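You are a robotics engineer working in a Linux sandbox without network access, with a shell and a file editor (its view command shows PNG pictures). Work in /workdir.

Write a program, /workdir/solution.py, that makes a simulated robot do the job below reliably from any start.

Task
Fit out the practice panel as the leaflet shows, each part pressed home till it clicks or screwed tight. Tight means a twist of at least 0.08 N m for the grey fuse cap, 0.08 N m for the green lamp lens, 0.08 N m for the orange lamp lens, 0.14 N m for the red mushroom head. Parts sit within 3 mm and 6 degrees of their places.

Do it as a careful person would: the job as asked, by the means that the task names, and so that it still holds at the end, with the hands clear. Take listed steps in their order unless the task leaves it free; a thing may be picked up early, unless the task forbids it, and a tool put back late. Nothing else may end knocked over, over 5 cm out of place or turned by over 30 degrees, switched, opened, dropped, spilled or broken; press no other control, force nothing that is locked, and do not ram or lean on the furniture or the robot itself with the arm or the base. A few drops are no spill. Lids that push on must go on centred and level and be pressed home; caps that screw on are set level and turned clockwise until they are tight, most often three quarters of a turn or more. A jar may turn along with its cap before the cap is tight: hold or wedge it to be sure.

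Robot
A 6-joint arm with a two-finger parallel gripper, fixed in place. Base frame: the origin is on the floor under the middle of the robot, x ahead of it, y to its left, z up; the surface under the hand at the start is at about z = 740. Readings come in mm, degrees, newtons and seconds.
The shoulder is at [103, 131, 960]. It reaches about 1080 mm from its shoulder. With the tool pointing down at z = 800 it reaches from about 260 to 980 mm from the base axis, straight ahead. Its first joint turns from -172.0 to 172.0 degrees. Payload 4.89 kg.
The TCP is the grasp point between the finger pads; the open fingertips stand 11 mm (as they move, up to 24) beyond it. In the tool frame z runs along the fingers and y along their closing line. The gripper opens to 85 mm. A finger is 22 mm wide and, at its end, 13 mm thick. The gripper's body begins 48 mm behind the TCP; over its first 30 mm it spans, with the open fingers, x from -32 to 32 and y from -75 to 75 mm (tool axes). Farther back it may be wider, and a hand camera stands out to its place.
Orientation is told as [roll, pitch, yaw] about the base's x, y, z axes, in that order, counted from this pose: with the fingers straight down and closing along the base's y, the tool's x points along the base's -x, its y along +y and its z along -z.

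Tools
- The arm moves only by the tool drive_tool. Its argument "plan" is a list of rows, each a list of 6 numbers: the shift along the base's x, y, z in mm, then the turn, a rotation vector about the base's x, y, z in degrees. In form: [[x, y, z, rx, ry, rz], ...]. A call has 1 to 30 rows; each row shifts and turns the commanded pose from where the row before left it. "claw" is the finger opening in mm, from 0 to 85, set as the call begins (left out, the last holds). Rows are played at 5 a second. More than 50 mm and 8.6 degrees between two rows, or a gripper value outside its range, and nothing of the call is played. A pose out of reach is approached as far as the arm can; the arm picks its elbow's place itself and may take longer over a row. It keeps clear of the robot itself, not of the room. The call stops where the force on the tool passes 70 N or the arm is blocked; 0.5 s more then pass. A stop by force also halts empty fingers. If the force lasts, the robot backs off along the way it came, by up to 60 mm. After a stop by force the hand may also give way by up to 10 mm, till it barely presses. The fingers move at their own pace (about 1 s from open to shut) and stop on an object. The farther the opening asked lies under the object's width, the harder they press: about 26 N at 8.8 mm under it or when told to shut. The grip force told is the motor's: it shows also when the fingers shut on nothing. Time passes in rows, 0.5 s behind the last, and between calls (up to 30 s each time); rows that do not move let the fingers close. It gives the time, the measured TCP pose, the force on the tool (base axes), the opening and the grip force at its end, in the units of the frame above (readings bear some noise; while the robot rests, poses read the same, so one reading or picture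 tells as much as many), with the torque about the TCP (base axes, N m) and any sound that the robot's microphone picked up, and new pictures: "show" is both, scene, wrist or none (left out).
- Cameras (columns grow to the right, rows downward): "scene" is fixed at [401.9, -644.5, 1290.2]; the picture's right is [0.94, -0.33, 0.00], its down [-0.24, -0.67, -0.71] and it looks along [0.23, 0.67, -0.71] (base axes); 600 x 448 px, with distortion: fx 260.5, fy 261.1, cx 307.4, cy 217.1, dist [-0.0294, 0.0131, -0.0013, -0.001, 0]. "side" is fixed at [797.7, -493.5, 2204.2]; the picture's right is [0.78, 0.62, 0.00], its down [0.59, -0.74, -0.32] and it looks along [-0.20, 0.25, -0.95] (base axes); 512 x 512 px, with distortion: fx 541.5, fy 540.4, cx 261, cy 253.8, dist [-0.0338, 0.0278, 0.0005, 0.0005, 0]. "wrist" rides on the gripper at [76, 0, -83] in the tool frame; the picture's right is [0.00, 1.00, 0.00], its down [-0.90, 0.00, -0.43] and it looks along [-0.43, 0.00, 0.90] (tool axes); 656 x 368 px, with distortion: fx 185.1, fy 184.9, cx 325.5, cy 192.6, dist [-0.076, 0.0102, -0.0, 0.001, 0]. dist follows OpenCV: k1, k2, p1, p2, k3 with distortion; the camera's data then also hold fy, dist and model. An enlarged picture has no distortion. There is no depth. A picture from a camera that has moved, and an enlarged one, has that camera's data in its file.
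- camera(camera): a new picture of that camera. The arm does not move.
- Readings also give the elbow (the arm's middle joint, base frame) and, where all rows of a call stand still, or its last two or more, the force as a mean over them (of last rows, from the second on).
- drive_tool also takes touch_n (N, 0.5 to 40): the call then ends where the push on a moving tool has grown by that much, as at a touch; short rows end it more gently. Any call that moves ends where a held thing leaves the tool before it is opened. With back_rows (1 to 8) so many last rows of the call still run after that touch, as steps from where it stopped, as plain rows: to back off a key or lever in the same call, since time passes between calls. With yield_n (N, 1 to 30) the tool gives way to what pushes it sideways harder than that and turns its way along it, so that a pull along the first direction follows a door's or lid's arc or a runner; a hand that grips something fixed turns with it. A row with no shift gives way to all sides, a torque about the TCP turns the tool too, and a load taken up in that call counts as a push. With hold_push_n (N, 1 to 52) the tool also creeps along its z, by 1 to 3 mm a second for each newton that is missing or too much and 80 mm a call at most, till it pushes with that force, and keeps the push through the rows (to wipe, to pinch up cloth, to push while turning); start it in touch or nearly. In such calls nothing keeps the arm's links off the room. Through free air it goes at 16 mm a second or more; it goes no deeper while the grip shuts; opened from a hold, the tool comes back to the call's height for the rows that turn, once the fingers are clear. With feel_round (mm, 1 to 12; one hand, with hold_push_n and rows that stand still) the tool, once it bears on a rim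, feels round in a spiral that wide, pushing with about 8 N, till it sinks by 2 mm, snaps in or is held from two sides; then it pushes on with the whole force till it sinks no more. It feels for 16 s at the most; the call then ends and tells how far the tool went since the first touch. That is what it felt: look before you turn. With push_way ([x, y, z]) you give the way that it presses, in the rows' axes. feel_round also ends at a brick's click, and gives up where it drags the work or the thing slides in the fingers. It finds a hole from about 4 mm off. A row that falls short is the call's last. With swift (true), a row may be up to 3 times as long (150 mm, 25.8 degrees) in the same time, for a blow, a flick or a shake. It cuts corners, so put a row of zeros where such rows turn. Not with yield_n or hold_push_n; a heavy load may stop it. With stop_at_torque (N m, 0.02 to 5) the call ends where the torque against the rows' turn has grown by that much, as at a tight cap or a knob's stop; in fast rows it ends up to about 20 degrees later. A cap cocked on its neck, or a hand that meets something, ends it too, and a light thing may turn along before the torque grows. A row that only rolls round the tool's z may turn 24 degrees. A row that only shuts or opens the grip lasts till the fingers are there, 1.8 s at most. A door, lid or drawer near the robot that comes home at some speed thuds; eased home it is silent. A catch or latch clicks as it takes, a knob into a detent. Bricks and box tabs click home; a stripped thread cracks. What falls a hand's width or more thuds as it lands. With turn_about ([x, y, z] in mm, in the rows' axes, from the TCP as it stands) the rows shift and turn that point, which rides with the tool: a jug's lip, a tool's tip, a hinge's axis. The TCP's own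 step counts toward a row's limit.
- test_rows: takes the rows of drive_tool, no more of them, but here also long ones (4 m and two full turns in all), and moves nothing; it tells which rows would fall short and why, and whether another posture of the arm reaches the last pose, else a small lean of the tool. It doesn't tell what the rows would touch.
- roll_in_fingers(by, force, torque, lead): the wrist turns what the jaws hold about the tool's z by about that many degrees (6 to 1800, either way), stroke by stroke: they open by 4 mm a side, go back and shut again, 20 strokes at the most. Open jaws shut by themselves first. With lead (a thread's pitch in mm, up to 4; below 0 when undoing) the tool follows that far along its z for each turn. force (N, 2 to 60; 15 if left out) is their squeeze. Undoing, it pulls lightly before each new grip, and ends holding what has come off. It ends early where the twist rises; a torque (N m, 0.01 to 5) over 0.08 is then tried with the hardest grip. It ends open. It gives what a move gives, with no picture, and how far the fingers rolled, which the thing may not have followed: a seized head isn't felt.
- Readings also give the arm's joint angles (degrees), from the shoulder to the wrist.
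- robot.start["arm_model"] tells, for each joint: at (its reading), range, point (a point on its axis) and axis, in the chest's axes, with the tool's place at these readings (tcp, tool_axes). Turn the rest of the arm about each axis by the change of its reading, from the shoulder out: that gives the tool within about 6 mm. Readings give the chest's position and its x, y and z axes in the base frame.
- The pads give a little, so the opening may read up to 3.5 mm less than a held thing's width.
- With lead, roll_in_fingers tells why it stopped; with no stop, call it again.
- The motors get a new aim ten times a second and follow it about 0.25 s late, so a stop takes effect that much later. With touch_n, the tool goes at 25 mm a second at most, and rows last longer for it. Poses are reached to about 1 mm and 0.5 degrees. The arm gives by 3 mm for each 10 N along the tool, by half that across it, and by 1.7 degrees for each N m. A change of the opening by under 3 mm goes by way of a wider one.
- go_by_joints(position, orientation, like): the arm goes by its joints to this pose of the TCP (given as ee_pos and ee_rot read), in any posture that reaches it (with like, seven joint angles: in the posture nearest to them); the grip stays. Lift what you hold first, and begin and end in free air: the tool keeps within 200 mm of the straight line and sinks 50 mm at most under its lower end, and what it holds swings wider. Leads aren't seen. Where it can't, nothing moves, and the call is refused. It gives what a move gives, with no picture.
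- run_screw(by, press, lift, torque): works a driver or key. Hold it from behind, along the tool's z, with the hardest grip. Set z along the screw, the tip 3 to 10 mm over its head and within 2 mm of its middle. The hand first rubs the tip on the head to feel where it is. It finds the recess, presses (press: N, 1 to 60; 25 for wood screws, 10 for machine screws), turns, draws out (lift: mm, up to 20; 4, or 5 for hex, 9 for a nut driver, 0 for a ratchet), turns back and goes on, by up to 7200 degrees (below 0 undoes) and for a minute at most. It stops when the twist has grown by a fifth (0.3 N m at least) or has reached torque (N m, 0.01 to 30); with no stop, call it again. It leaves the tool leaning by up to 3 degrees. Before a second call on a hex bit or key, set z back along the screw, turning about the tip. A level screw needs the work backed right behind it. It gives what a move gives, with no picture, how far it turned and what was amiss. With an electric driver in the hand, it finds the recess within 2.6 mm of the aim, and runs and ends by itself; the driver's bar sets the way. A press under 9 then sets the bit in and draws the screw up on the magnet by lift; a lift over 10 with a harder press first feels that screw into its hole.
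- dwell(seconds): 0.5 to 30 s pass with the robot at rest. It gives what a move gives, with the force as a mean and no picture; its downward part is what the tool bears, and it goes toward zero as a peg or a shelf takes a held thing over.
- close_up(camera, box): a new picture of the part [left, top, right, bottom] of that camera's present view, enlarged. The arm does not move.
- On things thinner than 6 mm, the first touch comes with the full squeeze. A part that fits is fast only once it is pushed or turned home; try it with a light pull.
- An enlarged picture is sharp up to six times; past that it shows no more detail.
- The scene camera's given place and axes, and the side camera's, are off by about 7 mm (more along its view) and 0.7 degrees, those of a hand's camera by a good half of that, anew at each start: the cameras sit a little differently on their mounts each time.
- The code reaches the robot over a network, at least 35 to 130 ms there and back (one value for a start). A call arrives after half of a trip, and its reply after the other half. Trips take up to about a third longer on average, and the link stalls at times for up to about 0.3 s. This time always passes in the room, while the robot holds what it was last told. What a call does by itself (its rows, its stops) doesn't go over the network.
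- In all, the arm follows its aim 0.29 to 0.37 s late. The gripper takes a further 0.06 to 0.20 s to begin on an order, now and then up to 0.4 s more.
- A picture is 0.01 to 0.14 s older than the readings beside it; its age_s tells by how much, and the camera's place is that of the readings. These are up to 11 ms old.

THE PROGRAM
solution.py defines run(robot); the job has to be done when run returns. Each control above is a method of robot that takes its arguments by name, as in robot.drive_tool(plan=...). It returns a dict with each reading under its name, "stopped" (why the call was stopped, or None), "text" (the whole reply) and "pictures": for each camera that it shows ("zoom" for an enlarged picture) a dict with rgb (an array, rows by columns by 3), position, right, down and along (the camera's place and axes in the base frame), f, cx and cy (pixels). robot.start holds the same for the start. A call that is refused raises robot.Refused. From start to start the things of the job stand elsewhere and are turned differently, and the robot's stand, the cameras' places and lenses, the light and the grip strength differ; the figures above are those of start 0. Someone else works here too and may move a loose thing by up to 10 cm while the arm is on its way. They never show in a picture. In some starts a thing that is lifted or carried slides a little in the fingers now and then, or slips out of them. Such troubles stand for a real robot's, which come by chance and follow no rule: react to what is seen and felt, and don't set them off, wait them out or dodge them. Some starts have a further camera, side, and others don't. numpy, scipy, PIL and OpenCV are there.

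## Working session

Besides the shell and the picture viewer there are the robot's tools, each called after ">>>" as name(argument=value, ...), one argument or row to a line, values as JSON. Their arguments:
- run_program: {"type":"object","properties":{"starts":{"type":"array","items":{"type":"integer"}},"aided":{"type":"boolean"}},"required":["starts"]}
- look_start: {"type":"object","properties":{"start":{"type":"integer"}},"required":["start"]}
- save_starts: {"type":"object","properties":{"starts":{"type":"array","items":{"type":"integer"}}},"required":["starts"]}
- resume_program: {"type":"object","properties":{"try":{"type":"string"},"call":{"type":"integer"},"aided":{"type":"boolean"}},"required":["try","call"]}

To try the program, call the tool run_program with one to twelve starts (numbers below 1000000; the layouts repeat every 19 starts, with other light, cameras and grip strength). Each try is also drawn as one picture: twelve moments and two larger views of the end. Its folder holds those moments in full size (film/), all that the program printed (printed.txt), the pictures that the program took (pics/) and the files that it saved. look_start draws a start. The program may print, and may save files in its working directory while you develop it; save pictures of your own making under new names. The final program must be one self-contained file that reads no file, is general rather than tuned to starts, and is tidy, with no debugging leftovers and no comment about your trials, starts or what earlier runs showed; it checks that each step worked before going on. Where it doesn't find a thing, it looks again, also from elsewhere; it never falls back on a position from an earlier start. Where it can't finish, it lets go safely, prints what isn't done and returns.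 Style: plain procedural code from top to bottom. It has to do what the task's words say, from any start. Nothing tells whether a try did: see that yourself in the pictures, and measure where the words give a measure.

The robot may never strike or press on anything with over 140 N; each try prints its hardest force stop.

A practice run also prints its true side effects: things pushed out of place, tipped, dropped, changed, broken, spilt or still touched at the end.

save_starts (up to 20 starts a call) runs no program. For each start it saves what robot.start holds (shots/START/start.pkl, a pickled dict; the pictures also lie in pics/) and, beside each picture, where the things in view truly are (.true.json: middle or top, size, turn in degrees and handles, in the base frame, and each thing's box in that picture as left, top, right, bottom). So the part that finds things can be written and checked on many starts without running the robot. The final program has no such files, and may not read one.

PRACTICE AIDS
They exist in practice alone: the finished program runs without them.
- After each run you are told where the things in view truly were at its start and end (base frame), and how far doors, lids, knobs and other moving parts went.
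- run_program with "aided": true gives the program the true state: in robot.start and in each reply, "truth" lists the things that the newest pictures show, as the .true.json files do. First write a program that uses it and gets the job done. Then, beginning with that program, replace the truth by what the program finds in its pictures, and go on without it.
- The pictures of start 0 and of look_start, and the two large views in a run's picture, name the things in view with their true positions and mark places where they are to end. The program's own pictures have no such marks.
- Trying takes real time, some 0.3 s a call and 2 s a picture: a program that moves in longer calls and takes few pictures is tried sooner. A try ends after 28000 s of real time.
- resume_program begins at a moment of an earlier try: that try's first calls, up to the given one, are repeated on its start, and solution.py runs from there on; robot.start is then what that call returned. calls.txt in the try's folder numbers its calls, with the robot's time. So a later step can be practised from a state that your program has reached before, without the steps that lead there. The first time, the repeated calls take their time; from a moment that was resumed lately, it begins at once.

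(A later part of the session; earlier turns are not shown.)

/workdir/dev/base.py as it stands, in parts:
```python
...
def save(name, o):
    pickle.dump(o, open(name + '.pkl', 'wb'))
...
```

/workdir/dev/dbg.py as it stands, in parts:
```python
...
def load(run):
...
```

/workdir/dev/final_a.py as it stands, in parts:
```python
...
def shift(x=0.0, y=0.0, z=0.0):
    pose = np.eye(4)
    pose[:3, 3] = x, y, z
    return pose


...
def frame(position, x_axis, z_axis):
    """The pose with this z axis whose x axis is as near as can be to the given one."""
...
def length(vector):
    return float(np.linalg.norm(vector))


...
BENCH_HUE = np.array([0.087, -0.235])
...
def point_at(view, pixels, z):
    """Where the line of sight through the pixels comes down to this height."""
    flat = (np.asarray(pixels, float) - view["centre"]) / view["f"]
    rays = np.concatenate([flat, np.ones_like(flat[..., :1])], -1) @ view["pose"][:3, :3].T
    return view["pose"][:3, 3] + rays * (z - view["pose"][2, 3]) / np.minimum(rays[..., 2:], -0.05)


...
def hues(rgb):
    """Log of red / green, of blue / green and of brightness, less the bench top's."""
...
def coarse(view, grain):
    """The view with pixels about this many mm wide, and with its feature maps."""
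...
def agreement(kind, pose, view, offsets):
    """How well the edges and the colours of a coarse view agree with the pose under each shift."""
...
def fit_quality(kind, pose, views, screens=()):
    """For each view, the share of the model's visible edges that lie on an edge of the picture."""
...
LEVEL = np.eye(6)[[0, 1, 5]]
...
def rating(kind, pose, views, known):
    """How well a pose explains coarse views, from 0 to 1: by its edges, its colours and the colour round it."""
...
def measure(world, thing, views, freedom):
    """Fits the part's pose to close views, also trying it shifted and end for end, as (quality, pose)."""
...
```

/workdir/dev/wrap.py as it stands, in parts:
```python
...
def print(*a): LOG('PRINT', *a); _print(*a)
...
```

```bash
cd /workdir; cat src/4_arm.py; cat dev/t21.py dev/t22.py dev/ld.py; cat dev/wrap.py | head -80; nproc; free -g
```

```text
# ---------------------------------------------------------------- the arm and the room round it

UPPER_ARM, FOREARM, SIDESTEP, WRIST, HAND = 425.0, 392.0, 134.0, 100.0, 242.0
ROLL_LIMIT = 168.0
STEP_BACK = 45


def wrist_axes(world, position, pointing):
    """The wrist's centre, the arm plane's outward and sideways axes, and the fifth joint's axis."""
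    centre = position - HAND * pointing
    x, y, _ = centre - world["shoulder"]
    waist = math.atan2(y, x) - math.asin(SIDESTEP / max(math.hypot(x, y), SIDESTEP))
    outward, sideways = turn("z", math.degrees(waist))[:3, :2].T
    return centre, outward, sideways, unit(np.cross(pointing, sideways) + 1e-9)


def roll_of(world, pose):
    """The last joint's angle at this pose of the tool."""
    axis = wrist_axes(world, pose[:3, 3], pose[:3, 2])[3]
    return math.degrees(math.atan2(-pose[:3, 0] @ np.cross(pose[:3, 2], axis), -pose[:3, 0] @ axis))


def rolled_pose(world, position, pointing, roll):
    return frame(position, -wrist_axes(world, position, pointing)[3], pointing) @ turn("z", roll)


def links(world, pose):
    """Whether the arm can take this pose of the tool, and points along its wrist and forearm there."""
    centre, outward, sideways, axis = wrist_axes(world, pose[:3, 3], pose[:3, 2])
    joint = centre - WRIST * axis - SIDESTEP * sideways
    out, up = (joint - world["shoulder"]) @ outward, joint[2] - world["shoulder"][2]
    span = math.hypot(out, up)
    in_reach = 230 < span < UPPER_ARM + FOREARM - 5 and out > 110 and abs(pose[:3, 2] @ sideways) < 0.93
    cosine = (span ** 2 + UPPER_ARM ** 2 - FOREARM ** 2) / (2 * span * UPPER_ARM)
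    rise = math.atan2(up, out) + math.acos(min(cosine, 1))
    elbow = world["shoulder"] + UPPER_ARM * (math.cos(rise) * outward + math.sin(rise) * UP)
    points = [centre, centre + 60 * pose[:3, 2], centre - WRIST * axis, joint, (3 * joint + elbow) / 4]
    return in_reach, np.array(points)


def reachable(world, pose):
    return links(world, pose)[0] and abs(roll_of(world, pose)) < ROLL_LIMIT


def fingertip(width):
    """How far the fingertips stand beyond the TCP at this opening."""
    return 11 + (math.sqrt(57.15 ** 2 - (width / 2 - 5) ** 2) - 43.1) * 13 / 14


def hand_boxes(opening, gap=0.0):
    """Boxes (lowest x, y, z, highest x, y, z) round one half of the hand, its fingers anywhere from gap to opening."""
    tip = fingertip(max(gap, 10.0))
    return np.array([(-11, gap / 2, -40, 11, opening / 2 + 15, tip),
                     (-15, gap / 2, -50, 15, opening / 2 + 33, tip - 35),
                     (-20, gap / 2, -50, 20, opening / 2 + 15, tip - 38),
                     (-20, 0, -90, 20, 75, tip - 58),
                     (-40, 0, -190, 40, 45, -48),
                     (38, 0, -110, 100, 26, -60)], float)


def placed_things(world, without=None):
    return [thing for thing in world["things"] if thing is not without and thing["pose"] is not None]


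def obstacles(world, without=None):
    """Points all over everything that stands on the bench."""
    things = placed_things(world, without)
    return np.vstack([np.zeros((1, 3))] + [apply(thing["pose"], MODELS[thing["kind"]]["skin"]) for thing in things])


def height_over_bench(world, pose, boxes):
    """How high each of the hand's boxes is above the bench."""
    middles, halves = (boxes[:, :3] + boxes[:, 3:]) / 2, (boxes[:, 3:] - boxes[:, :3]) / 2
    slope = np.array([pose[2, 0], -abs(pose[2, 1]), pose[2, 2]])
    return pose[2, 3] + middles @ slope - halves @ abs(slope) - world["bench"]


def clearance(world, pose, boxes, points):
    """The least distance, up to 30 mm, from the hand and arm to the points."""
    arm = links(world, pose)[1]
    tall = points[points[:, 2] > arm[:, 2].min() - 90]
    room = min(np.linalg.norm(tall[:, None] - arm, axis=2).min(initial=90), arm[:, 2].min() - world["bench"]) - 60
    local = (points[((points - pose[:3, 3]) ** 2).sum(1) < 230 ** 2] - pose[:3, 3]) @ pose[:3, :3]
    local[:, 1] = abs(local[:, 1])
    local = local[((local > boxes[:, :3].min(0) - 30) & (local < boxes[:, 3:].max(0) + 30)).all(1)][:, None]
    outside = np.maximum(boxes[:, :3] - local, local - boxes[:, 3:])
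    distances = np.linalg.norm(outside.clip(0), axis=2) + np.minimum(outside.max(2), 0)
    return min(room, distances.min(initial=30))


def can_back_off(world, pose, ways, boxes, points):
    """Whether the hand can draw back from the pose in each of these ways."""
    poses = [shift(*way * STEP_BACK) @ pose for way in ways]
    return all(reachable(world, drawn) and clearance(world, drawn, boxes, points) > 1 for drawn in poses)


def free_air(world, pose, boxes, points):
    """The room from the hand to the known things, and to a part that might stand anywhere on the bench."""
    return np.array([clearance(world, pose, boxes, points), height_over_bench(world, pose, boxes).min() - 48])


def call(world, control, **arguments):
    """Calls one of the robot's controls, and notes whether the last sound was a catch taking or letting go."""
    try:
        reply = getattr(world["robot"], control)(**arguments)
    except world["robot"].Refused as refusal:
        raise RuntimeError(f"{control} was refused: {refusal}") from refusal
    for sound in re.findall("snap|click|pop", str(reply.get("heard"))):
        world["latched"] = sound != "pop"
    return reply


def hand_pose(world):
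    reading = world["reading"]
    pose = shift(*reading["ee_pos"])
    pose[:3, :3] = Rotation.from_euler("xyz", reading["ee_rot"], degrees=True).as_matrix()
    return pose @ turn("y", 180)


def drive(world, rows, **options):
    """Plays the rows and keeps the reading; notices if the held part is gone."""
    before, held = hand_pose(world)[:3, 3], world["held"]
    world["opening"] = options.get("claw", world["opening"])
    world["reading"] = call(world, "drive_tool", plan=np.asarray(rows, float).tolist(), **options)
    if held and world["reading"]["gripper_width"] < held["width"] - 6:
        held["thing"].update(pose=None, last_seen=(before + hand_pose(world)[:3, 3]) / 2)
        world["held"] = None
        raise RuntimeError("it slipped out of the fingers")
    return world["reading"]


def follow(world, poses, **options):
    """Drives through the poses and comes to rest; tells why it stopped short, if it did."""
    rows = [difference(a, b) for a, b in zip([hand_pose(world)] + poses, poses)] + [STILL] * 2
    for part in np.array_split(np.array(rows), math.ceil(len(rows) / 30)):
        if drive(world, part, **options)["stopped"]:
            break
    return world["reading"]["stopped"]


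def glide(world, goal, step=40.0, **options):
    """Moves straight to a pose nearby."""
    start = hand_pose(world)
    change = difference(start, goal)
    count = max(1, math.ceil(length(change[:3]) / step), math.ceil(length(change[3:]) / 8))
    return follow(world, [moved(start, change * (i + 1) / count) for i in range(count)], **options)


def settle(world, goal):
    """Works off what the arm's friction has left of the way to the pose."""
    for _ in range(3):
        change = difference(hand_pose(world), goal)
        if length(change[:3]) > 0.3 or length(change[3:]) > 0.3:
            glide(world, goal)


def stretch(world, start, end):
    """Poses a row apart on the straight way between two, turning so that the last joint stays in its range."""
    rolls = roll_of(world, start), roll_of(world, end)
    change = difference(start, end)
    count = max(1, math.ceil(length(change[:3]) / 45), math.ceil(length(change[3:]) / 8))
    while True:
        poses = []
        for share in (np.arange(count) + 1) / count:
            mixed = start + share * (end - start)
            poses.append(rolled_pose(world, mixed[:3, 3], unit(mixed[:3, 2]), np.interp(share, (0, 1), rolls)))
        worst = max(length(difference(a, b)[3:]) for a, b in zip([start] + poses, poses))
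        if worst < 8.3 or count > 150:
            return poses
        count = math.ceil(count * worst / 8)


def raised(world, pose, z, inward):
    """The pose at another height, drawn toward the robot by so much, and further if its reach needs that."""
    toward = unit((world["shoulder"] - pose[:3, 3]) * (1, 1, 0))
    for amount in range(inward, inward + 300, 20):
        result = rolled_pose(world, np.r_[pose[:2, 3], z] + amount * toward, pose[:3, 2], roll_of(world, pose))
        if links(world, result)[0]:
            return result
    return shift(z=z - pose[2, 3]) @ pose


def laden_boxes(kind, grip, width):
    """The hand's boxes with one more round the part that it holds."""
    corners = apply(grip, MODELS[kind]["corners"])
    corners[:, 1] = abs(corners[:, 1])
    return np.vstack([hand_boxes(width), np.r_[corners.min(0) * (1, 0, 1), corners.max(0)]])


def moving_boxes(world):
    held = world["held"]
    return laden_boxes(held["thing"]["kind"], held["grip"], held["width"]) if held else hand_boxes(world["opening"])


def stand_off(world, pose, way, boxes, points):
    """The pose drawn back this way till the hand is in free air, as far as the arm and the room allow."""
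    result = shift(*way * STEP_BACK) @ pose
    room = clearance(world, result, boxes, points) - 1
    for distance in range(STEP_BACK, 160, 15):
        drawn = shift(*way * distance) @ pose
        if not reachable(world, drawn) or clearance(world, drawn, boxes, points) < min(room, 8):
            break
        result = drawn
        if free_air(world, drawn, boxes, points).min() >= 22:
            break
    return result


def plan_route(world, goal):
    """Poses that lead to the goal clear of everything, going no higher than is needed; None if there are none."""
    start, boxes, points = hand_pose(world), moving_boxes(world), obstacles(world)
    ends = start, goal
    rooms = np.array([free_air(world, end, boxes, points) for end in ends])
    leeway = np.array([0 if links(world, end)[0] else 100 for end in ends])

    def passable(pose, wanted):
        gaps = np.array([length((pose - end)[:3, 3]) for end in ends])
        needed = np.minimum((rooms - 1 + gaps[:, None] / 8).min(0), wanted)
        in_reach = links(world, pose)[0] or (gaps < leeway).any()
        return in_reach and (free_air(world, pose, boxes, points) >= needed).all()

    level = max(start[2, 3], goal[2, 3])
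    detours = [[]] + [[raised(world, end, level + lift, inward) for end in ends]
                      for inward in (0, 80, -80, 200) for lift in (0, 30, 60, 100, 160, 240)]
    for wanted, detour in itertools.product((22.0, 10.0, 3.0), detours):
        legs = [(a, b) for a, b in zip([start] + detour, detour + [goal]) if length(difference(a, b)) > 0.01]
        poses = [pose for a, b in legs for pose in stretch(world, a, b)]
        if all(passable(moved(a, difference(a, b) * share), wanted)
               for a, b in zip([start] + poses, poses) for share in (0.5, 1)):
            return poses
    return None


def travel(world, goal, **options):
    """Goes to the pose through free air."""
    world["opening"] = max(world["opening"], options.get("claw", 0))
    route = plan_route(world, goal)
    if route is None:
        raise RuntimeError("no clear way for the hand")
    stopped = follow(world, route, **options)
    if not stopped and 8 < length(difference(hand_pose(world), goal)) < 30:
        stopped = glide(world, goal)
    if stopped:
        raise RuntimeError(f"the hand was stopped on its way: {stopped}")
    if length(difference(hand_pose(world), goal)) > 8:
        raise RuntimeError("the hand fell short of its goal")


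from dbg import *
import time
CASES=[('026_start12',6,'relay'),('026_start5',1,'processor module'),('026_start1',2,'green terminal block'),('026_start17',3,'relay')]
def case(run,kind,near):
    D=load(run); w=dict(D['world'])
    for i,s in enumerate(D['searches'][1:],1):
        lost=[t for t in s['things'] if t['kind']==kind and t['pose'] is None and t['last_seen'] is not None and length((t['last_seen']-near)[:2])<130]
        if lost: break
    w['things']=[dict(t) for t in s['things']]; w['panel']=w['things'][0]; w['doubted']=[]; w['tried']=[]; w['held']=None
    thing=[t for t in w['things'] if t['kind']==kind and t['pose'] is None and t['last_seen'] is not None][0]
    return D,w,thing,s['views']
if __name__=='__main__':
    out=[]
    for run,kind,near in [('026_start12','relay',(696,-101,0)),('026_start5','processor module',(700,200,0)),('026_start1','green terminal block',(600,-50,0)),('026_start17','relay',(580,-80,0))]:
        D,w,thing,views=case(run,kind,np.array(near))
        find_parts(w,views,[thing],('tray','panel'))
        print(run,kind,middle_of(thing),thing['pose'][:3,:3].round(2).tolist())
        out.append((run,{k:v for k,v in w.items() if k!='lens'},[t is thing for t in w['things']].index(True)))
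    pickle.dump(out,open('/tmp/cases.pkl','wb'))
from dbg import *
import prog
for run,w,i in pickle.load(open('/tmp/cases.pkl','rb')):
    thing=w['things'][i]; thing['pose']=squared(thing); t0=time.time()
    g=plan_shift(w,thing)
    print(run,thing['kind'],g and (g['span'],g['opening'],round(angle_between((thing['pose']@g['tool'])[:3,2],-UP)),g['grip'][:3,3].round(1)),round(time.time()-t0,1))
    continue
    kind=thing['kind']; points=obstacles(w,thing); pose=thing['pose']; best=[]
    for (spin,width,rank),lean,bite,aside,z in itertools.product(spins(kind),range(-180,180,10),(12,9,6,4,2.5,0,-2,-4,-7),(0,3,-3,6,-6,8.5,-8.5),(0,)):
        base=shift(0,0,PARTS[kind]['waist'])@turn('z',spin)@turn('y',180+lean); tool=pose@base@shift(aside,0,bite-fingertip(width))
        sl=angle_between(tool[:3,2],-UP)
        if sl<68 and reachable(w,tool):
            b=hand_boxes(width+7,width)
            if over_ground(w,tool,b): best.append((round(clearance(w,tool,b,points),1),round(sl),bite,aside,spin))
    for bite in (12,9,6,4,2.5,0,-2,-4,-7): print('   ',sorted([b for b in best if b[2]==bite],reverse=True)[:3])
import glob,sys,time,pickle
sys.path.insert(0,'/workdir/dev')
src=''.join(open(f).read() for f in sorted(glob.glob('/workdir/src/[0-9]*.py')))
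open('/workdir/dev/prog.py','w').write(src+'\nDBG={}\ndef LOG(*a): pass\n')
from prog import *


# ======== development wrapper
import pickle as _pk, time as _time, traceback as _tb
DBG = {'views': [], 'searches': []}
def _slim(o):
    if isinstance(o, dict): return {k: _slim(v) for k, v in o.items() if k not in ('robot', 'coarse', 'tones', 'maps', 'pictures') and not (k == 'rgb' and 'n' in o)}
    if isinstance(o, (list, tuple)): return [_slim(v) for v in o]
    return o
def _fmt(a):
    if isinstance(a, (float, np.floating)): return f'{a:.2f}'
    if isinstance(a, (np.ndarray, list, tuple)): return '[' + ' '.join(_fmt(v) for v in a) + ']'
    return str(a)
def LOG(*a):
    w = DBG.get('world')
    open('log.txt', 'a').write(f"{w['reading']['t']:.0f}s c{_calls[0]} p{len(DBG['views'])} " + ' '.join(_fmt(v) for v in a) + '\n')
_print = print
def print(*a): LOG('PRINT', *a); _print(*a)
_calls = [0]
def _around(f):
    name = f.__name__[1:]; inner = globals()[name]
    globals()[name] = lambda *a, **k: f(inner, *a, **k)
@_around
def _call(f, w, n, **k):
    DBG['world'] = w; _calls[0] += 1; r = f(w, n, **k)
    if r.get('stopped') or r.get('heard'): LOG('  !', n, str(r.get('stopped'))[:110], r.get('heard'), r.get('ee_pos'), r.get('force'), r.get('gripper_width'))
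    if 'hold_push_n' in k:
        h = w['held']; hp = hand_pose({'reading': r})
        LOG('push', {a: b for a, b in k.items() if a != 'plan'}, (hp @ h['grip'] if h else hp)[:3, 3], r['force'])
    if n == 'roll_in_fingers': LOG('roll', k['by'], r['fingers rolled'], r['ee_pos'])
    if k.get('claw') == 0: LOG('shut', r['gripper_width'], r['finger_force'], r['force'])
    return r
@_around
def _photograph(f, w, *a):
    v = f(w, *a); v['n'] = len(DBG['views']); DBG['views'].append(dict(_slim(v), held=w['held'] and (w['held']['thing']['kind'], w['held']['grip']))); return v
@_around
def _calibrate(f, w, v):
    m = w['mount']; q = f(w, v); LOG('cal', q, difference(np.eye(4), w['panel']['pose']), difference(np.eye(4), inverse(m) @ w['mount'])); return q
@_around
def _find_parts(f, w, views, wanted, *a):
    DBG['searches'].append(dict(views=_slim(views), things=[dict(t) for t in w['things']])); t = _time.process_time()
    f(w, views, wanted, *a)
    if 'first' in DBG: LOG('search', len(views), [(t['kind'], None if t['pose'] is None else (middle_of(t), t['pose'][2, :3])) for t in wanted], _time.process_time() - t)
    else: DBG['first'] = [dict(t) for t in w['things']]; LOG('missing', [t['kind'] for t in wanted if t['pose'] is None])
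@_around
def _measure(f, w, t, views, fr):
    q, p = f(w, t, views, fr)
    if len(views) == 1 or q < 0.4 or fr is ANY_WAY: LOG('measure', len(views), t['kind'], q, difference(t['pose'], p))
    return q, p
@_around
def _pick_up(f, w, t, g):
    LOG('shift' if 'rest' in g else 'grasp', t['kind'], middle_of(t), t['pose'][2, :3], g['span'], g['width'], g['opening'], angle_between((t['pose'] @ g['tool'])[:3, 2], -UP)); f(w, t, g)
@_around
def _best_fit(f, kind, gs, view, fr, sc):
    q, p = f(kind, gs, view, fr, sc); DBG.setdefault('fits', []).append((q, difference(gs[0], p))); return q, p
@_around
def _check_grip(f, w):
    g = w['held']['grip']; r = f(w); LOG('grip', r, [x[0] for x in DBG['fits'][-2:]], difference(g, w['held']['grip'])[[0, 2, 4]]); return r
@_around
def _sits_right(f, *a):
    r = f(*a); LOG('seated', r, *DBG['fits'][-1]); return r
@_around
def _release(f, w, pose, o):
    LOG('release', pose[:3, 3], ((hand_pose(w) @ w['held']['grip']) - pose)[:3, 3], w['latched']); f(w, pose, o)
@_around
def _run(f, robot):
    t = _time.time(), _time.process_time()
    try: f(robot)
    except Exception: LOG(_tb.format_exc()); _print(_tb.format_exc()[-400:])
    _pk.dump(_slim(DBG), open('dbg.pkl', 'wb'))
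    _print('real', round(_time.time() - t[0]), 'cpu', round(_time.process_time() - t[1]), 'pics', len(DBG['views']))
@_around
def _follow(f, w, poses, **k):
    r = f(w, poses, **k)
    if len(poses) > 3 and not r and length(difference(hand_pose(w), poses[-1])) > 5: LOG('short', len(poses), difference(hand_pose(w), poses[-1]), w['reading']['joint angles'])
    if r and 'touch_n' in k and poses: LOG('touch', difference(hand_pose(w), poses[-1]))
    return r
2
               total        used        free      shared  buff/cache   available
Mem:               3           0           3           0           0           3
Swap:              0           0           0
```

```bash
cd /workdir; cat runs/033_start44/printed.txt; ls runs/033_start44 | head; ls runs/033_start44/pics | grep -E '^(28|29|30|31)' | head -60; cat runs/033_start42/printed.txt | cut -c1-220; cat runs/033_start49/printed.txt | cut -c1-220
```

```text
fuse: it isn't where it was seen
fuse: it isn't where it was seen
fuse: the hand can't get hold of it
All parts are fitted.
calls.txt
film
film.png
pics
printed.txt
solution.py
280_zoom.json
280_zoom.png
287_zoom.json
287_zoom.png
290_zoom.json
290_zoom.png
292_zoom.json
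292_zoom.png
294_zoom.json
294_zoom.png
296_zoom.json
296_zoom.png
298_zoom.json
298_zoom.png
300_zoom.json
300_zoom.png
303_zoom.json
303_zoom.png
305_zoom.json
305_zoom.png
307_zoom.json
307_zoom.png
309_zoom.json
309_zoom.png
311_zoom.json
311_zoom.png
313_zoom.json
313_zoom.png
315_zoom.json
315_zoom.png
317_zoom.json
317_zoom.png
319_zoom.json
319_zoom.png
relay: it slipped out of the fingers
relay: the hand can't get hold of it
relay: the hand can't get hold of it
relay: the hand can't get hold of it
relay: the hand can't get hold of it
relay: the hand can't get hold of it
relay: the hand can't get hold of it
relay: the hand can't get hold of it
relay: the hand can't get hold of it
relay: it is nowhere to be seen
Not done: relay
relay: it slipped out of the fingers
A view is left out: the hand was stopped on its way: stopped in row 1: the held thing left the tool; the commanded pose is now the measured one
relay: it is nowhere to be seen
Not done: relay
```

```bash
cd /workdir; sed -n '283,310p' runs/033_start44/calls.txt | cut -c1-200; python3 -c "
from PIL import Image
import numpy as np
ims=[Image.open(f'runs/033_start44/pics/{n}_zoom.png').convert('RGB') for n in ('280','292','307','303')]
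print([i.size for i in ims])
W=max(i.size[0] for i in ims);H=max(i.size[1] for i in ims)
o=Image.new('RGB',(2*W,2*H))
for k,i in enumerate(ims): o.paste(i,((k%2)*W,(k//2)*H))
o.save('/tmp/a.png')
"; cat runs/033_start44/pics/292_zoom.json; cat src/3_vision.py
```

```text
283 616.2 s drive_tool
284 616.3 s close_up
285 622.3 s drive_tool
286 622.4 s close_up
287 628.4 s drive_tool
288 628.4 s close_up
289 630.9 s drive_tool
290 630.9 s close_up
291 633.0 s drive_tool
292 633.0 s close_up
293 635.4 s drive_tool
294 635.5 s close_up
295 637.5 s drive_tool
296 637.6 s close_up
297 643.6 s drive_tool
298 643.6 s close_up
299 649.6 s drive_tool
300 649.6 s close_up
301 652.4 s drive_tool
302 652.4 s close_up
303 654.3 s drive_tool
304 654.4 s close_up
305 660.4 s drive_tool
306 660.4 s close_up
307 662.1 s drive_tool
308 662.1 s close_up
309 677.9 s drive_tool
310 678.0 s close_up
[(656, 373), (656, 373), (656, 373), (656, 373)]
{"position": [519.2, -154.0, 923.9], "right": [0.4978, 0.8673, 0.0008], "down": [0.7832, -0.45, 0.429], "along": [0.3724, -0.213, -0.9033], "f": 1047.4, "cx": 334.5, "cy": 184.5, "age_s": 0.023}# ---------------------------------------------------------------- matching models to pictures

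# Each colour beside the bench top's: log of red / green, of blue / green and of brightness,
# then how far its hue and its brightness may stray.
COLOURS = {
    "bench": (0.00, 0.00, -0.10, 0.018, 0.30),
    "red": (0.88, 0.20, -0.60, 0.15, 0.40),
    "orange": (0.42, -0.70, -0.30, 0.17, 0.40),
    "yellow": (0.02, -1.10, 0.00, 0.18, 0.30),
    "green": (-0.80, -0.33, -0.55, 0.18, 0.40),
    "blue": (-0.37, 0.68, -0.65, 0.12, 0.40),
    "black": (-0.09, 0.17, -1.10, 0.04, 0.28),
    "dark": (-0.11, 0.19, -0.70, 0.04, 0.25),
    "grey": (-0.12, 0.20, -0.15, 0.04, 0.25),
    "steel": (-0.08, 0.14, -0.05, 0.04, 0.35),
    "white": (-0.09, 0.16, 0.15, 0.04, 0.25),
    "paper": (-0.09, 0.16, 0.10, 0.04, 0.35),
    "veiled black": (-0.05, 0.08, -0.70, 0.03, 0.30),
    "veiled steel": (-0.06, 0.07, -0.05, 0.03, 0.30),
    "copper": (0.08, 0.05, -0.55, 0.04, 0.25),
}
BENCH_HUE = np.array([0.087, -0.235])
DIRECTIONS = 8


def pixel(view, points):
    seen = (points - view["pose"][:3, 3]) @ view["pose"][:3, :3]
    return view["f"] * seen[..., :2] / np.maximum(seen[..., 2:], 1) + view["centre"]


def in_picture(view, pixels, margin=4):
    height, width = view["rgb"].shape[:2]
    return ((pixels > margin) & (pixels < (width - 1 - margin, height - 1 - margin))).all(-1)


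def point_at(view, pixels, z):
    """Where the line of sight through the pixels comes down to this height."""
    flat = (np.asarray(pixels, float) - view["centre"]) / view["f"]
    rays = np.concatenate([flat, np.ones_like(flat[..., :1])], -1) @ view["pose"][:3, :3].T
    return view["pose"][:3, 3] + rays * (z - view["pose"][2, 3]) / np.minimum(rays[..., 2:], -0.05)


def tones(rgb):
    return cv2.GaussianBlur(16 * np.sqrt(rgb.astype(np.float32) + 4), (0, 0), 0.8)


def hues(rgb):
    """Log of red / green, of blue / green and of brightness, less the bench top's."""
    red, green, blue = cv2.split(np.log(cv2.GaussianBlur(rgb.astype(np.float32), (0, 0), 0.6) + 12))
    values = np.dstack([red - green, blue - green, (red + green + blue) / 3])
    sample = values[::3, ::3].reshape(-1, 3)
    bench = np.r_[BENCH_HUE, np.median(sample[:, 2])]
    for reach in (0.08, 0.05, 0.03):
        alike = np.linalg.norm(sample[:, :2] - bench[:2], axis=1) < reach
        if alike.mean() > 0.03:
            bench = np.median(sample[alike], axis=0)
    return values - bench.astype(np.float32)


def feature_maps(rgb):
    """How strong an edge each pixel has in each direction, then how likely it is of each colour, from 0 to 255."""
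    channels, maps = cv2.split(tones(rgb)), []
    slopes = [(cv2.Sobel(channel, -1, 1, 0) / 8, cv2.Sobel(channel, -1, 0, 1) / 8) for channel in channels]
    across = [np.sqrt(sum((du * math.sin(angle) - dv * math.cos(angle)) ** 2 for du, dv in slopes))
              for angle in np.arange(DIRECTIONS) * math.pi / DIRECTIONS]
    for i in range(DIRECTIONS):
        edge = np.maximum(across[i] - across[i - DIRECTIONS // 2], 0)
        maps.append(cv2.GaussianBlur(edge / (edge + 5), (0, 0), 0.7))
    red, blue, light = cv2.split(hues(rgb))
    likeness = [np.exp(-(((red - r) ** 2 + (blue - b) ** 2) / hue ** 2 + ((light - lit) / shade) ** 2).clip(0, 80) / 4)
                for r, b, lit, hue, shade in COLOURS.values()]
    maps += [like / (like + likeness[0] + 0.1) for like in likeness]
    return np.uint8(255 * np.array(maps))


def coarse(view, grain):
    """The view with pixels about this many mm wide, and with its feature maps."""
    scale = view["grain"] / grain if view["grain"] < 0.8 * grain else 1.0
    if scale not in view["coarse"]:
        rgb = cv2.resize(view["rgb"], None, fx=scale, fy=scale, interpolation=cv2.INTER_AREA)
        view["coarse"][scale] = dict(view, rgb=rgb, f=view["f"] * scale, centre=(view["centre"] + 0.5) * scale - 0.5,
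                                     grain=view["grain"] / scale, tones=tones(rgb), maps=feature_maps(rgb), coarse={})
    return view["coarse"][scale]


def hidden(model, points, eye):
    """Which points the model's bodies hide from the eye, all in the model's axes."""
    result, rays = np.zeros(len(points), bool), unit(eye - points)
    middles, radii = model["spheres"][:, :3], model["spheres"][:, 3:]
    squares = (middles ** 2).sum(1, keepdims=True) - 2 * middles @ points.T + (points ** 2).sum(1)
    close = squares - (middles @ rays.T - (points * rays).sum(1)).clip(0) ** 2 < radii ** 2
    for i in np.flatnonzero(close.any(1) & model["opaque"]):
        planes, near = model["planes"][i], close[i] & ~result
        depth = points[near] @ planes[:, :3].T + planes[:, 3] + 0.03
        rate = rays[near] @ planes[:, :3].T
        crossing = -depth / np.where(abs(rate) < 1e-9, 1e-9, rate)
        inward = rate <= -1e-9
        result[near] = np.where(inward, crossing, 0).max(1).clip(0) < np.where(inward, 1e9, crossing).min(1)
    return result


def hidden_by(things, points, view):
    """Which points the things hide from the view."""
    result = np.zeros(len(points), bool)
    for thing in things:
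        back = inverse(thing["pose"])
        result |= hidden(MODELS[thing["kind"]], apply(back, points), apply(back, view["pose"][:3, 3]))
    return result


def visible_edges(model, eye):
    """The outlines and sharp creases that show from the eye."""
    edges = model["edges"]
    rays = eye - edges[:, :3]
    first, second = (rays * edges[:, 6:9]).sum(1) > 0, (rays * edges[:, 9:12]).sum(1) > 0
    sharp = (edges[:, 6:9] * edges[:, 9:12]).sum(1) < 0.8
    edges = edges[(first != second) | (first & sharp)]
    return edges[~hidden(model, edges[:, :3], eye)]


def aspect(model, eye):
    """A thinned set of the edges, and of the coloured points, that show from about this side."""
    side = tuple((5 * unit(eye - model["middle"])).round())
    if side not in model["aspects"]:
        eye = model["middle"] + 400 * unit(np.array(side))
        count = int(60 + length(model["size"]))
        edges, faces = visible_edges(model, eye), model["faces"]
        shares = np.cumsum(edges[:, 12].clip(0, 1))
        edges = edges[np.searchsorted(shares, (np.arange(count) + 0.5) / count * shares[-1])]
        facing = (unit(eye - faces[:, :3]) * faces[:, 3:]).sum(1).clip(0)
        shares = np.cumsum(facing * ~hidden(model, faces[:, :3], eye))
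        chosen = np.searchsorted(shares, (np.arange(count) + 0.5) / count * shares[-1])
        layers = [DIRECTIONS + list(COLOURS).index(name) for name in model["colours"][chosen]]
        model["aspects"][side] = edges, faces[chosen, :3], np.array(layers)
    return model["aspects"][side]


def agreement(kind, pose, view, offsets):
    """How well the edges and the colours of a coarse view agree with the pose under each shift."""
    model = MODELS[kind]
    edges, faces, layers = aspect(model, apply(inverse(pose), view["pose"][:3, 3]))
    pixels = pixel(view, apply(pose, np.vstack([edges[:, :3], faces])))
    along = pixel(view, apply(pose, edges[:, :3] + edges[:, 3:6])) - pixels[:len(edges)]
    directions = (np.arctan2(along[:, 1], along[:, 0]) / np.pi * DIRECTIONS).round().astype(int) % DIRECTIONS
    middle = pixel(view, apply(pose, model["middle"]) + np.eye(4, 3))
    steps = (offsets @ (middle[:3] - middle[3])).round().astype(int)
    _, height, width = view["maps"].shape
    u, v = pixels.round().astype(int).T
    index = (np.r_[directions, layers] * height + v) * width + u + (steps[:, 1] * width + steps[:, 0])[:, None]
    inside = in_picture(view, pixels).reshape(2, -1)
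    values = view["maps"].take(index, mode="clip").reshape(len(offsets), 2, -1)
    return np.einsum("ijk,jk->ij", values, np.float32(inside / 255)) / np.maximum(inside.sum(1), 0.6 * len(edges))


def search(kind, poses, views, span, step, rise=0):
    """Each pose shifted, up to span level and rise upright, to where it agrees best, as (score, pose), best first."""
    line = np.arange(-span, span + 0.01, step)
    offsets = np.array(list(itertools.product(line, line, np.arange(-rise, rise + 0.01, step))))
    found = []
    for pose in poses:
        scores = np.mean([agreement(kind, pose, view, offsets).prod(1) for view in views], axis=0)
        found.append((math.sqrt(scores.max()), shift(*offsets[scores.argmax()]) @ pose))
    return sorted(found, key=lambda entry: -entry[0])


def trace(kind, pose, view, reach, screens=()):
    """Looks across each visible edge for the picture's own edge, up to reach pixels to either side."""
    edges = visible_edges(MODELS[kind], apply(inverse(pose), view["pose"][:3, 3]))
    points = apply(pose, edges[:, :3])
    edges = edges[in_picture(view, pixel(view, points)) & ~hidden_by(screens, points, view)]
    if len(edges) < 10:
        return None
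    pixels = pixel(view, apply(pose, edges[:, :3]))
    along = unit(pixel(view, apply(pose, edges[:, :3] + edges[:, 3:6])) - pixels)
    across = along[:, ::-1] * (1, -1)
    steps = np.arange(-reach - 1, reach + 1.25, 0.5)
    places = pixels[:, None] + steps[:, None] * across[:, None]
    profile = sum(cv2.remap(view["tones"], np.float32(places + side * along[:, None]), None, cv2.INTER_LINEAR,
                            borderMode=cv2.BORDER_REPLICATE) for side in (-1.5, 0, 1.5)) / 3
    slope = np.linalg.norm(profile[:, 2:] - profile[:, :-2], axis=2)
    before, middle, after, steps = slope[:, :-2], slope[:, 1:-1], slope[:, 2:], steps[2:-2]
    peaks = (middle >= before) & (middle > after)
    merit = peaks * middle / (middle + 8) * np.exp(-0.5 * (steps / (0.6 * reach)) ** 2)
    best = np.arange(len(edges)), merit.argmax(1)
    a, b, c = before[best], middle[best], after[best]
    seen = (merit[best] > 0) & (b > 2.5)
    miss = np.where(seen, steps[best[1]] + 0.25 * (a - c) / np.minimum(a - 2 * b + c, -1e-6), 0)
    return {"view": view, "points": edges[:, :3], "pixels": pixels + across * miss[:, None], "across": across,
            "miss": miss, "share": edges[:, 12].clip(0, 1), "strength": seen * b / (b + 10)}


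def misses(traced, pose, camera):
    """The weighted distances in pixels between the model's edges and the traced ones."""
    pixels = pixel(dict(traced["view"], pose=camera), apply(pose, traced["points"]))
    return ((pixels - traced["pixels"]) * traced["across"]).sum(1) * np.sqrt(traced["strength"] * traced["share"])


def refine(kind, pose, views, freedom, reaches, screens=()):
    """Fits the pose to the views' edges; freedom's rows are the shifts and turns that it may make."""
    for reach in reaches:
        traces = [traced for traced in (trace(kind, pose, view, reach, screens) for view in views) if traced]

        def errors(amounts):
            trial = moved(pose, amounts @ freedom)
            return np.concatenate([misses(t, trial, t["view"]["pose"]) for t in traces] + [0.1 * amounts])

        amounts = least_squares(errors, np.zeros(len(freedom)), loss="cauchy", f_scale=reach / 5, max_nfev=8).x
        pose = moved(pose, amounts @ freedom)
    return pose


def fit_quality(kind, pose, views, screens=()):
    """For each view, the share of the model's visible edges that lie on an edge of the picture."""
    shares = []
    for view in views:
        traced = trace(kind, pose, view, 3, screens)
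        hit = np.minimum(traced["strength"] * 2.5, 1) * np.exp(-0.5 * traced["miss"] ** 2) if traced else None
        shares.append(float(np.average(hit, weights=traced["share"])) if traced else 0.0)
    return shares


def looks_alike(first, second):
    a, b = np.array(COLOURS.get(first, COLOURS["steel"])), np.array(COLOURS[second])
    return first == "paper" or length(a[:2] - b[:2]) < 2 * (a[3] + b[3]) and abs(a[2] - b[2]) < 0.62


def covered(view, things, colour=None, rim=0.0):
    """The pixels on the things, or up to rim mm from them; with a colour, only on their bodies that look like it."""
    mask = np.zeros(view["rgb"].shape[:2], np.uint8)
    for thing in things:
        for name, corners in SHAPES[thing["kind"]]:
            if colour is None or looks_alike(name, colour):
                pixels = pixel(view, apply(thing["pose"], corners))
                if abs(pixels).max() < 1e4:
                    cv2.fillConvexPoly(mask, cv2.convexHull(pixels.round().astype(np.int32)), 1)
    return cv2.dilate(mask, np.ones((2 * round(rim / view["grain"]) + 1,) * 2, np.uint8)) > 0


def colour_map(view, colour):
    return view["maps"][DIRECTIONS + list(COLOURS).index(colour)] / np.float32(255)


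def patches(view, colour, least, explained=False):
    """The middles of a coarse view's unexplained patches of this colour that are at least so many mm wide."""
    mask = np.uint8((colour_map(view, colour) > 0.55) & np.logical_not(explained))
    mask = cv2.morphologyEx(mask, cv2.MORPH_OPEN, np.ones((3, 3), np.uint8))
    _, _, stats, middles = cv2.connectedComponentsWithStats(mask)
    return middles[1:][stats[1:, cv2.CC_STAT_AREA] * view["grain"] ** 2 > least ** 2]
```

View /tmp/a.png

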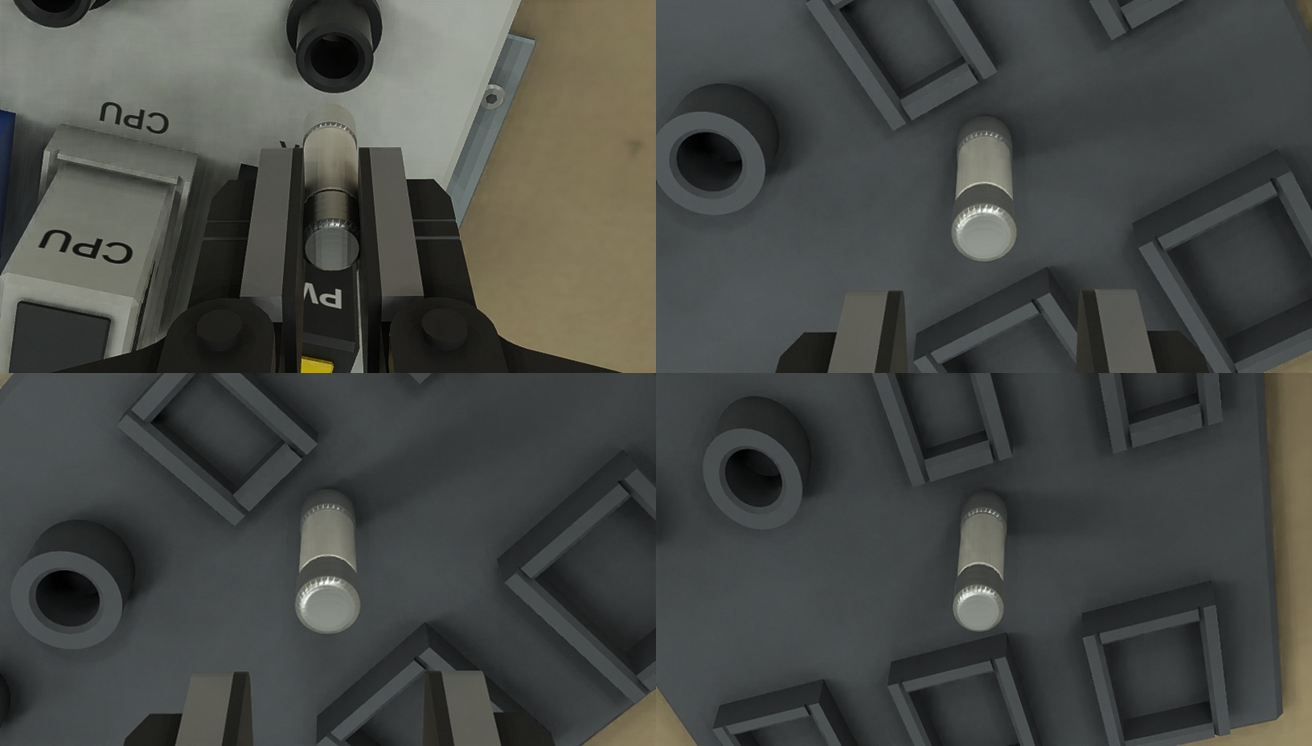

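```bash
cd /workdir/dev; cat > t25.py <<'E'
from ld import *
import json
from PIL import Image
def vw(p):
    j=json.load(open(p+'.json')); rgb=np.array(Image.open(p+'.png').convert('RGB'))
    pose=frame(j['position'],np.array(j['right']),np.array(j['along']))
    return dict(rgb=rgb,pose=pose,f=j['f'],centre=np.array([j['cx'],j['cy']]),coarse={})
if __name__=='__main__':
  for n,px in (('292',(328,232)),('307',(328,605-373)),('303',(978-656,607-373))):
    v=vw(f'../runs/033_start44/pics/{n}_zoom')
    for bench in (740,):
        top=point_at(v,px,751+38-30+ 0)
    for base in (735,741,747,753,759,765):
        top=point_at(v,px,base+38); v['grain']=length(top-v['pose'][:3,3])/v['f']; v['coarse']={}
        th={'kind':'fuse','pose':shift(top[0],top[1],base)}
        w={'things':[th]}
        q,p=measure(w,th,[v],LEVEL[:2]); m=coarse(v,0.45)
        print(n,base,round(q,2),'edges',np.round(fit_quality('fuse',p,[m]),2),'agree',agreement('fuse',p,m,np.zeros((1,3))).round(2),'rating',round(rating('fuse',p,[m],[]),2))
    h=hues(v['rgb']); print(h[180,328],h[20,20],h[232,328])
E
python3 t25.py; cat ../runs/033_start44/calls.txt | sed -n '270,283p' | cut -c1-100; grep -h "measure 1 fuse " ../runs/0[23]*/log.txt | awk '{print $7}' | sort -n | tr '\n' ' '
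```

```text
292 735 0.36 edges [0.68] agree [[0.65 0.77]] rating 0.04
292 741 0.42 edges [0.78] agree [[0.7  0.78]] rating 0.06
292 747 0.39 edges [0.72] agree [[0.67 0.76]] rating 0.05
292 753 0.34 edges [0.62] agree [[0.63 0.77]] rating 0.06
292 759 0.3 edges [0.52] agree [[0.53 0.77]] rating 0.07
292 765 0.26 edges [0.46] agree [[0.44 0.74]] rating 0.07
[-0.08428775  0.13336168  0.585351  ] [-0.138445    0.24795757  0.16508389] [-0.11947976  0.17595468  0.6150484 ]
307 735 0.35 edges [0.66] agree [[0.62 0.78]] rating 0.04
307 741 0.4 edges [0.76] agree [[0.66 0.78]] rating 0.05
307 747 0.37 edges [0.71] agree [[0.63 0.77]] rating 0.04
307 753 0.33 edges [0.61] agree [[0.58 0.76]] rating 0.04
307 759 0.27 edges [0.51] agree [[0.49 0.75]] rating 0.03
307 765 0.25 edges [0.46] agree [[0.42 0.74]] rating 0.04
[-0.09207402  0.14305578  0.6212468 ] [-0.13968144  0.24766384  0.18760347] [-0.12460433  0.17348276  0.6172905 ]
303 735 0.7 edges [0.67] agree [[0.62 0.79]] rating 0.73
303 741 0.76 edges [0.75] agree [[0.63 0.79]] rating 0.77
303 747 0.74 edges [0.73] agree [[0.62 0.76]] rating 0.75
303 753 0.68 edges [0.66] agree [[0.61 0.73]] rating 0.69
303 759 0.62 edges [0.59] agree [[0.53 0.71]] rating 0.65
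303 765 0.52 edges [0.48] agree [[0.43 0.66]] rating 0.56
[-0.08489323  0.16517544  0.10037851] [-0.12509108  0.26871967 -0.34923935] [-0.11653519  0.20052338  0.24490786]
270 596.4 s close_up
271 598.9 s drive_tool
272 598.9 s close_up
273 604.7 s drive_tool
274 604.8 s close_up
275 606.9 s drive_tool
276 606.9 s close_up
277 609.5 s drive_tool
278 609.5 s close_up
279 611.7 s drive_tool
280 611.7 s close_up
281 614.1 s drive_tool
282 614.2 s close_up
283 616.2 s drive_tool
cap cap cap cap cap cap cap cap cap cap cap cap cap cap cap cap cap cap cap cap cap cap cap cap cap cap cap cap cap cap cap cap cap cap cap cap cap cap cap cap cap cap cap cap cap cap cap cap cap cap cap cap cap cap cap cap cap cap cap cap cap cap cap cap cap cap cap cap cap cap cap cap cap cap cap cap cap cap cap cap cap cap cap cap cap cap cap cap cap 0.29 0.30 0.49 0.50 0.52 0.53 0.54 0.54 0.61 0.63 0.64 0.65 0.65 0.65 0.66 0.66 0.67 0.67 0.68 0.68 0.68 0.69 0.69 0.69 0.69 0.70 0.70 0.70 0.71 0.71 0.71 0.71 0.71 0.71 0.71 0.72 0.72 0.72 0.72 0.72 0.72 0.72 0.72 0.72 0.72 0.72 0.72 0.73 0.73 0.73 0.73 0.73 0.73 0.73 0.73 0.73 0.73 0.73 0.73 0.73 0.73 0.73 0.73 0.73 0.73 0.73 0.73 0.73 0.73 0.73 0.73 0.73 0.73 0.73 0.73 0.74 0.74 0.74 0.74 0.74 0.74 0.74 0.74 0.74 0.74 0.74 0.74 0.74 0.74 0.74 0.74 0.74 0.74 0.74 0.74 0.74 0.74 0.74 0.74 0.75 0.75 0.75 0.75 0.75 0.75 0.75 0.75 0.75 0.75 0.76 0.76 0.76 0.76 0.76 0.76 0.76 0.76 0.76 0.76 0.76 0.76 0.76 0.76 0.77 0.77 0.77 0.77 0.78 0.78 0.78 0.80 0.81 0.81 0.81 0.82 0.82 
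```

```bash
cd /workdir/dev; cat > t26.py <<'E'
from ld import *
from PIL import Image
import os
for run in ('033_start44','033_start42','032_start36','032_start39','033_start47','032_start41'):
    fs=sorted(glob.glob(f'../runs/{run}/pics/*_zoom.png'),key=lambda f:int(os.path.basename(f).split('_')[0]))[:140]
    out=[]
    for f in fs:
        rgb=np.array(Image.open(f).convert('RGB'))
        red, green, blue = cv2.split(np.log(cv2.GaussianBlur(rgb.astype(np.float32), (0, 0), 0.6) + 12))
        values = np.dstack([red - green, blue - green, (red + green + blue) / 3])
        sample = values[::3, ::3].reshape(-1, 3)
        bench = np.r_[BENCH_HUE, np.median(sample[:, 2])];sh=0
        for reach in (0.08, 0.05, 0.03):
            alike = np.linalg.norm(sample[:, :2] - bench[:2], axis=1) < reach
            if alike.mean() > 0.03:
                bench = np.median(sample[alike], axis=0);sh=alike.mean()
        out.append(np.r_[bench,sh,int(os.path.basename(f).split('_')[0])])
    out=np.array(out); ok=out[:,3]>0
    print(run,len(out),'first',out[0].round(3),'with bench: median',np.median(out[ok,:3],0).round(3),'pct',np.percentile(out[ok,2],[0,5,25,75,95,100]).round(2),'hue sd',out[ok,:2].std(0).round(3))
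    print('   no bench',(~ok).sum(),out[~ok,2].round(2),out[~ok,4].astype(int))
E
python3 t26.py
```

```text
033_start44 131 first [ 0.079 -0.254  4.917  0.274  2.   ] with bench: median [ 0.077 -0.241  4.876] pct [4.46 4.72 4.81 4.93 5.   5.04] hue sd [0.009 0.017]
   no bench 6 [4.92 4.41 4.34 4.79 4.89 5.06] [ 12 292 307 449 455 458]
033_start42 140 first [ 0.035 -0.211  4.932  0.245  2.   ] with bench: median [ 0.021 -0.194  4.91 ] pct [4.67 4.76 4.86 4.96 5.06 5.15] hue sd [0.008 0.012]
   no bench 19 [4.98 4.82 4.87 4.94 4.79 4.48 4.48 4.49 4.36 4.96 4.43 4.4  4.38 4.34
 4.43 4.33 4.42 4.44 4.45] [  5   7  10  15  17 161 181 247 251 291 299 303 350 354 356 360 372 426
 430]
032_start36 77 first [ 0.091 -0.207  4.927  0.342  2.   ] with bench: median [ 0.086 -0.196  4.86 ] pct [4.61 4.65 4.79 4.91 4.99 5.07] hue sd [0.008 0.015]
   no bench 6 [4.91 4.45 4.39 4.95 5.04 4.4 ] [ 12 201 333 339 342 476]
032_start39 86 first [ 0.069 -0.241  4.906  0.348  2.   ] with bench: median [ 0.069 -0.238  4.837] pct [4.62 4.69 4.77 4.9  4.94 5.02] hue sd [0.006 0.016]
   no bench 7 [4.97 4.34 4.6  4.97 5.05 4.28 4.35] [ 12 205 386 392 395 465 471]
033_start47 89 first [ 0.097 -0.238  4.873  0.29   2.   ] with bench: median [ 0.092 -0.223  4.884] pct [4.61 4.74 4.83 4.93 4.99 5.07] hue sd [0.008 0.014]
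   no bench 5 [5.04 4.48 4.94 5.07 4.39] [ 12 368 374 377 542]
032_start41 78 first [ 0.09  -0.27   4.961  0.198  2.   ] with bench: median [ 0.089 -0.253  4.815] pct [4.53 4.66 4.75 4.89 4.97 5.03] hue sd [0.01  0.018]
   no bench 4 [4.86 4.36 4.85 4.95] [ 15 333 339 343]
```

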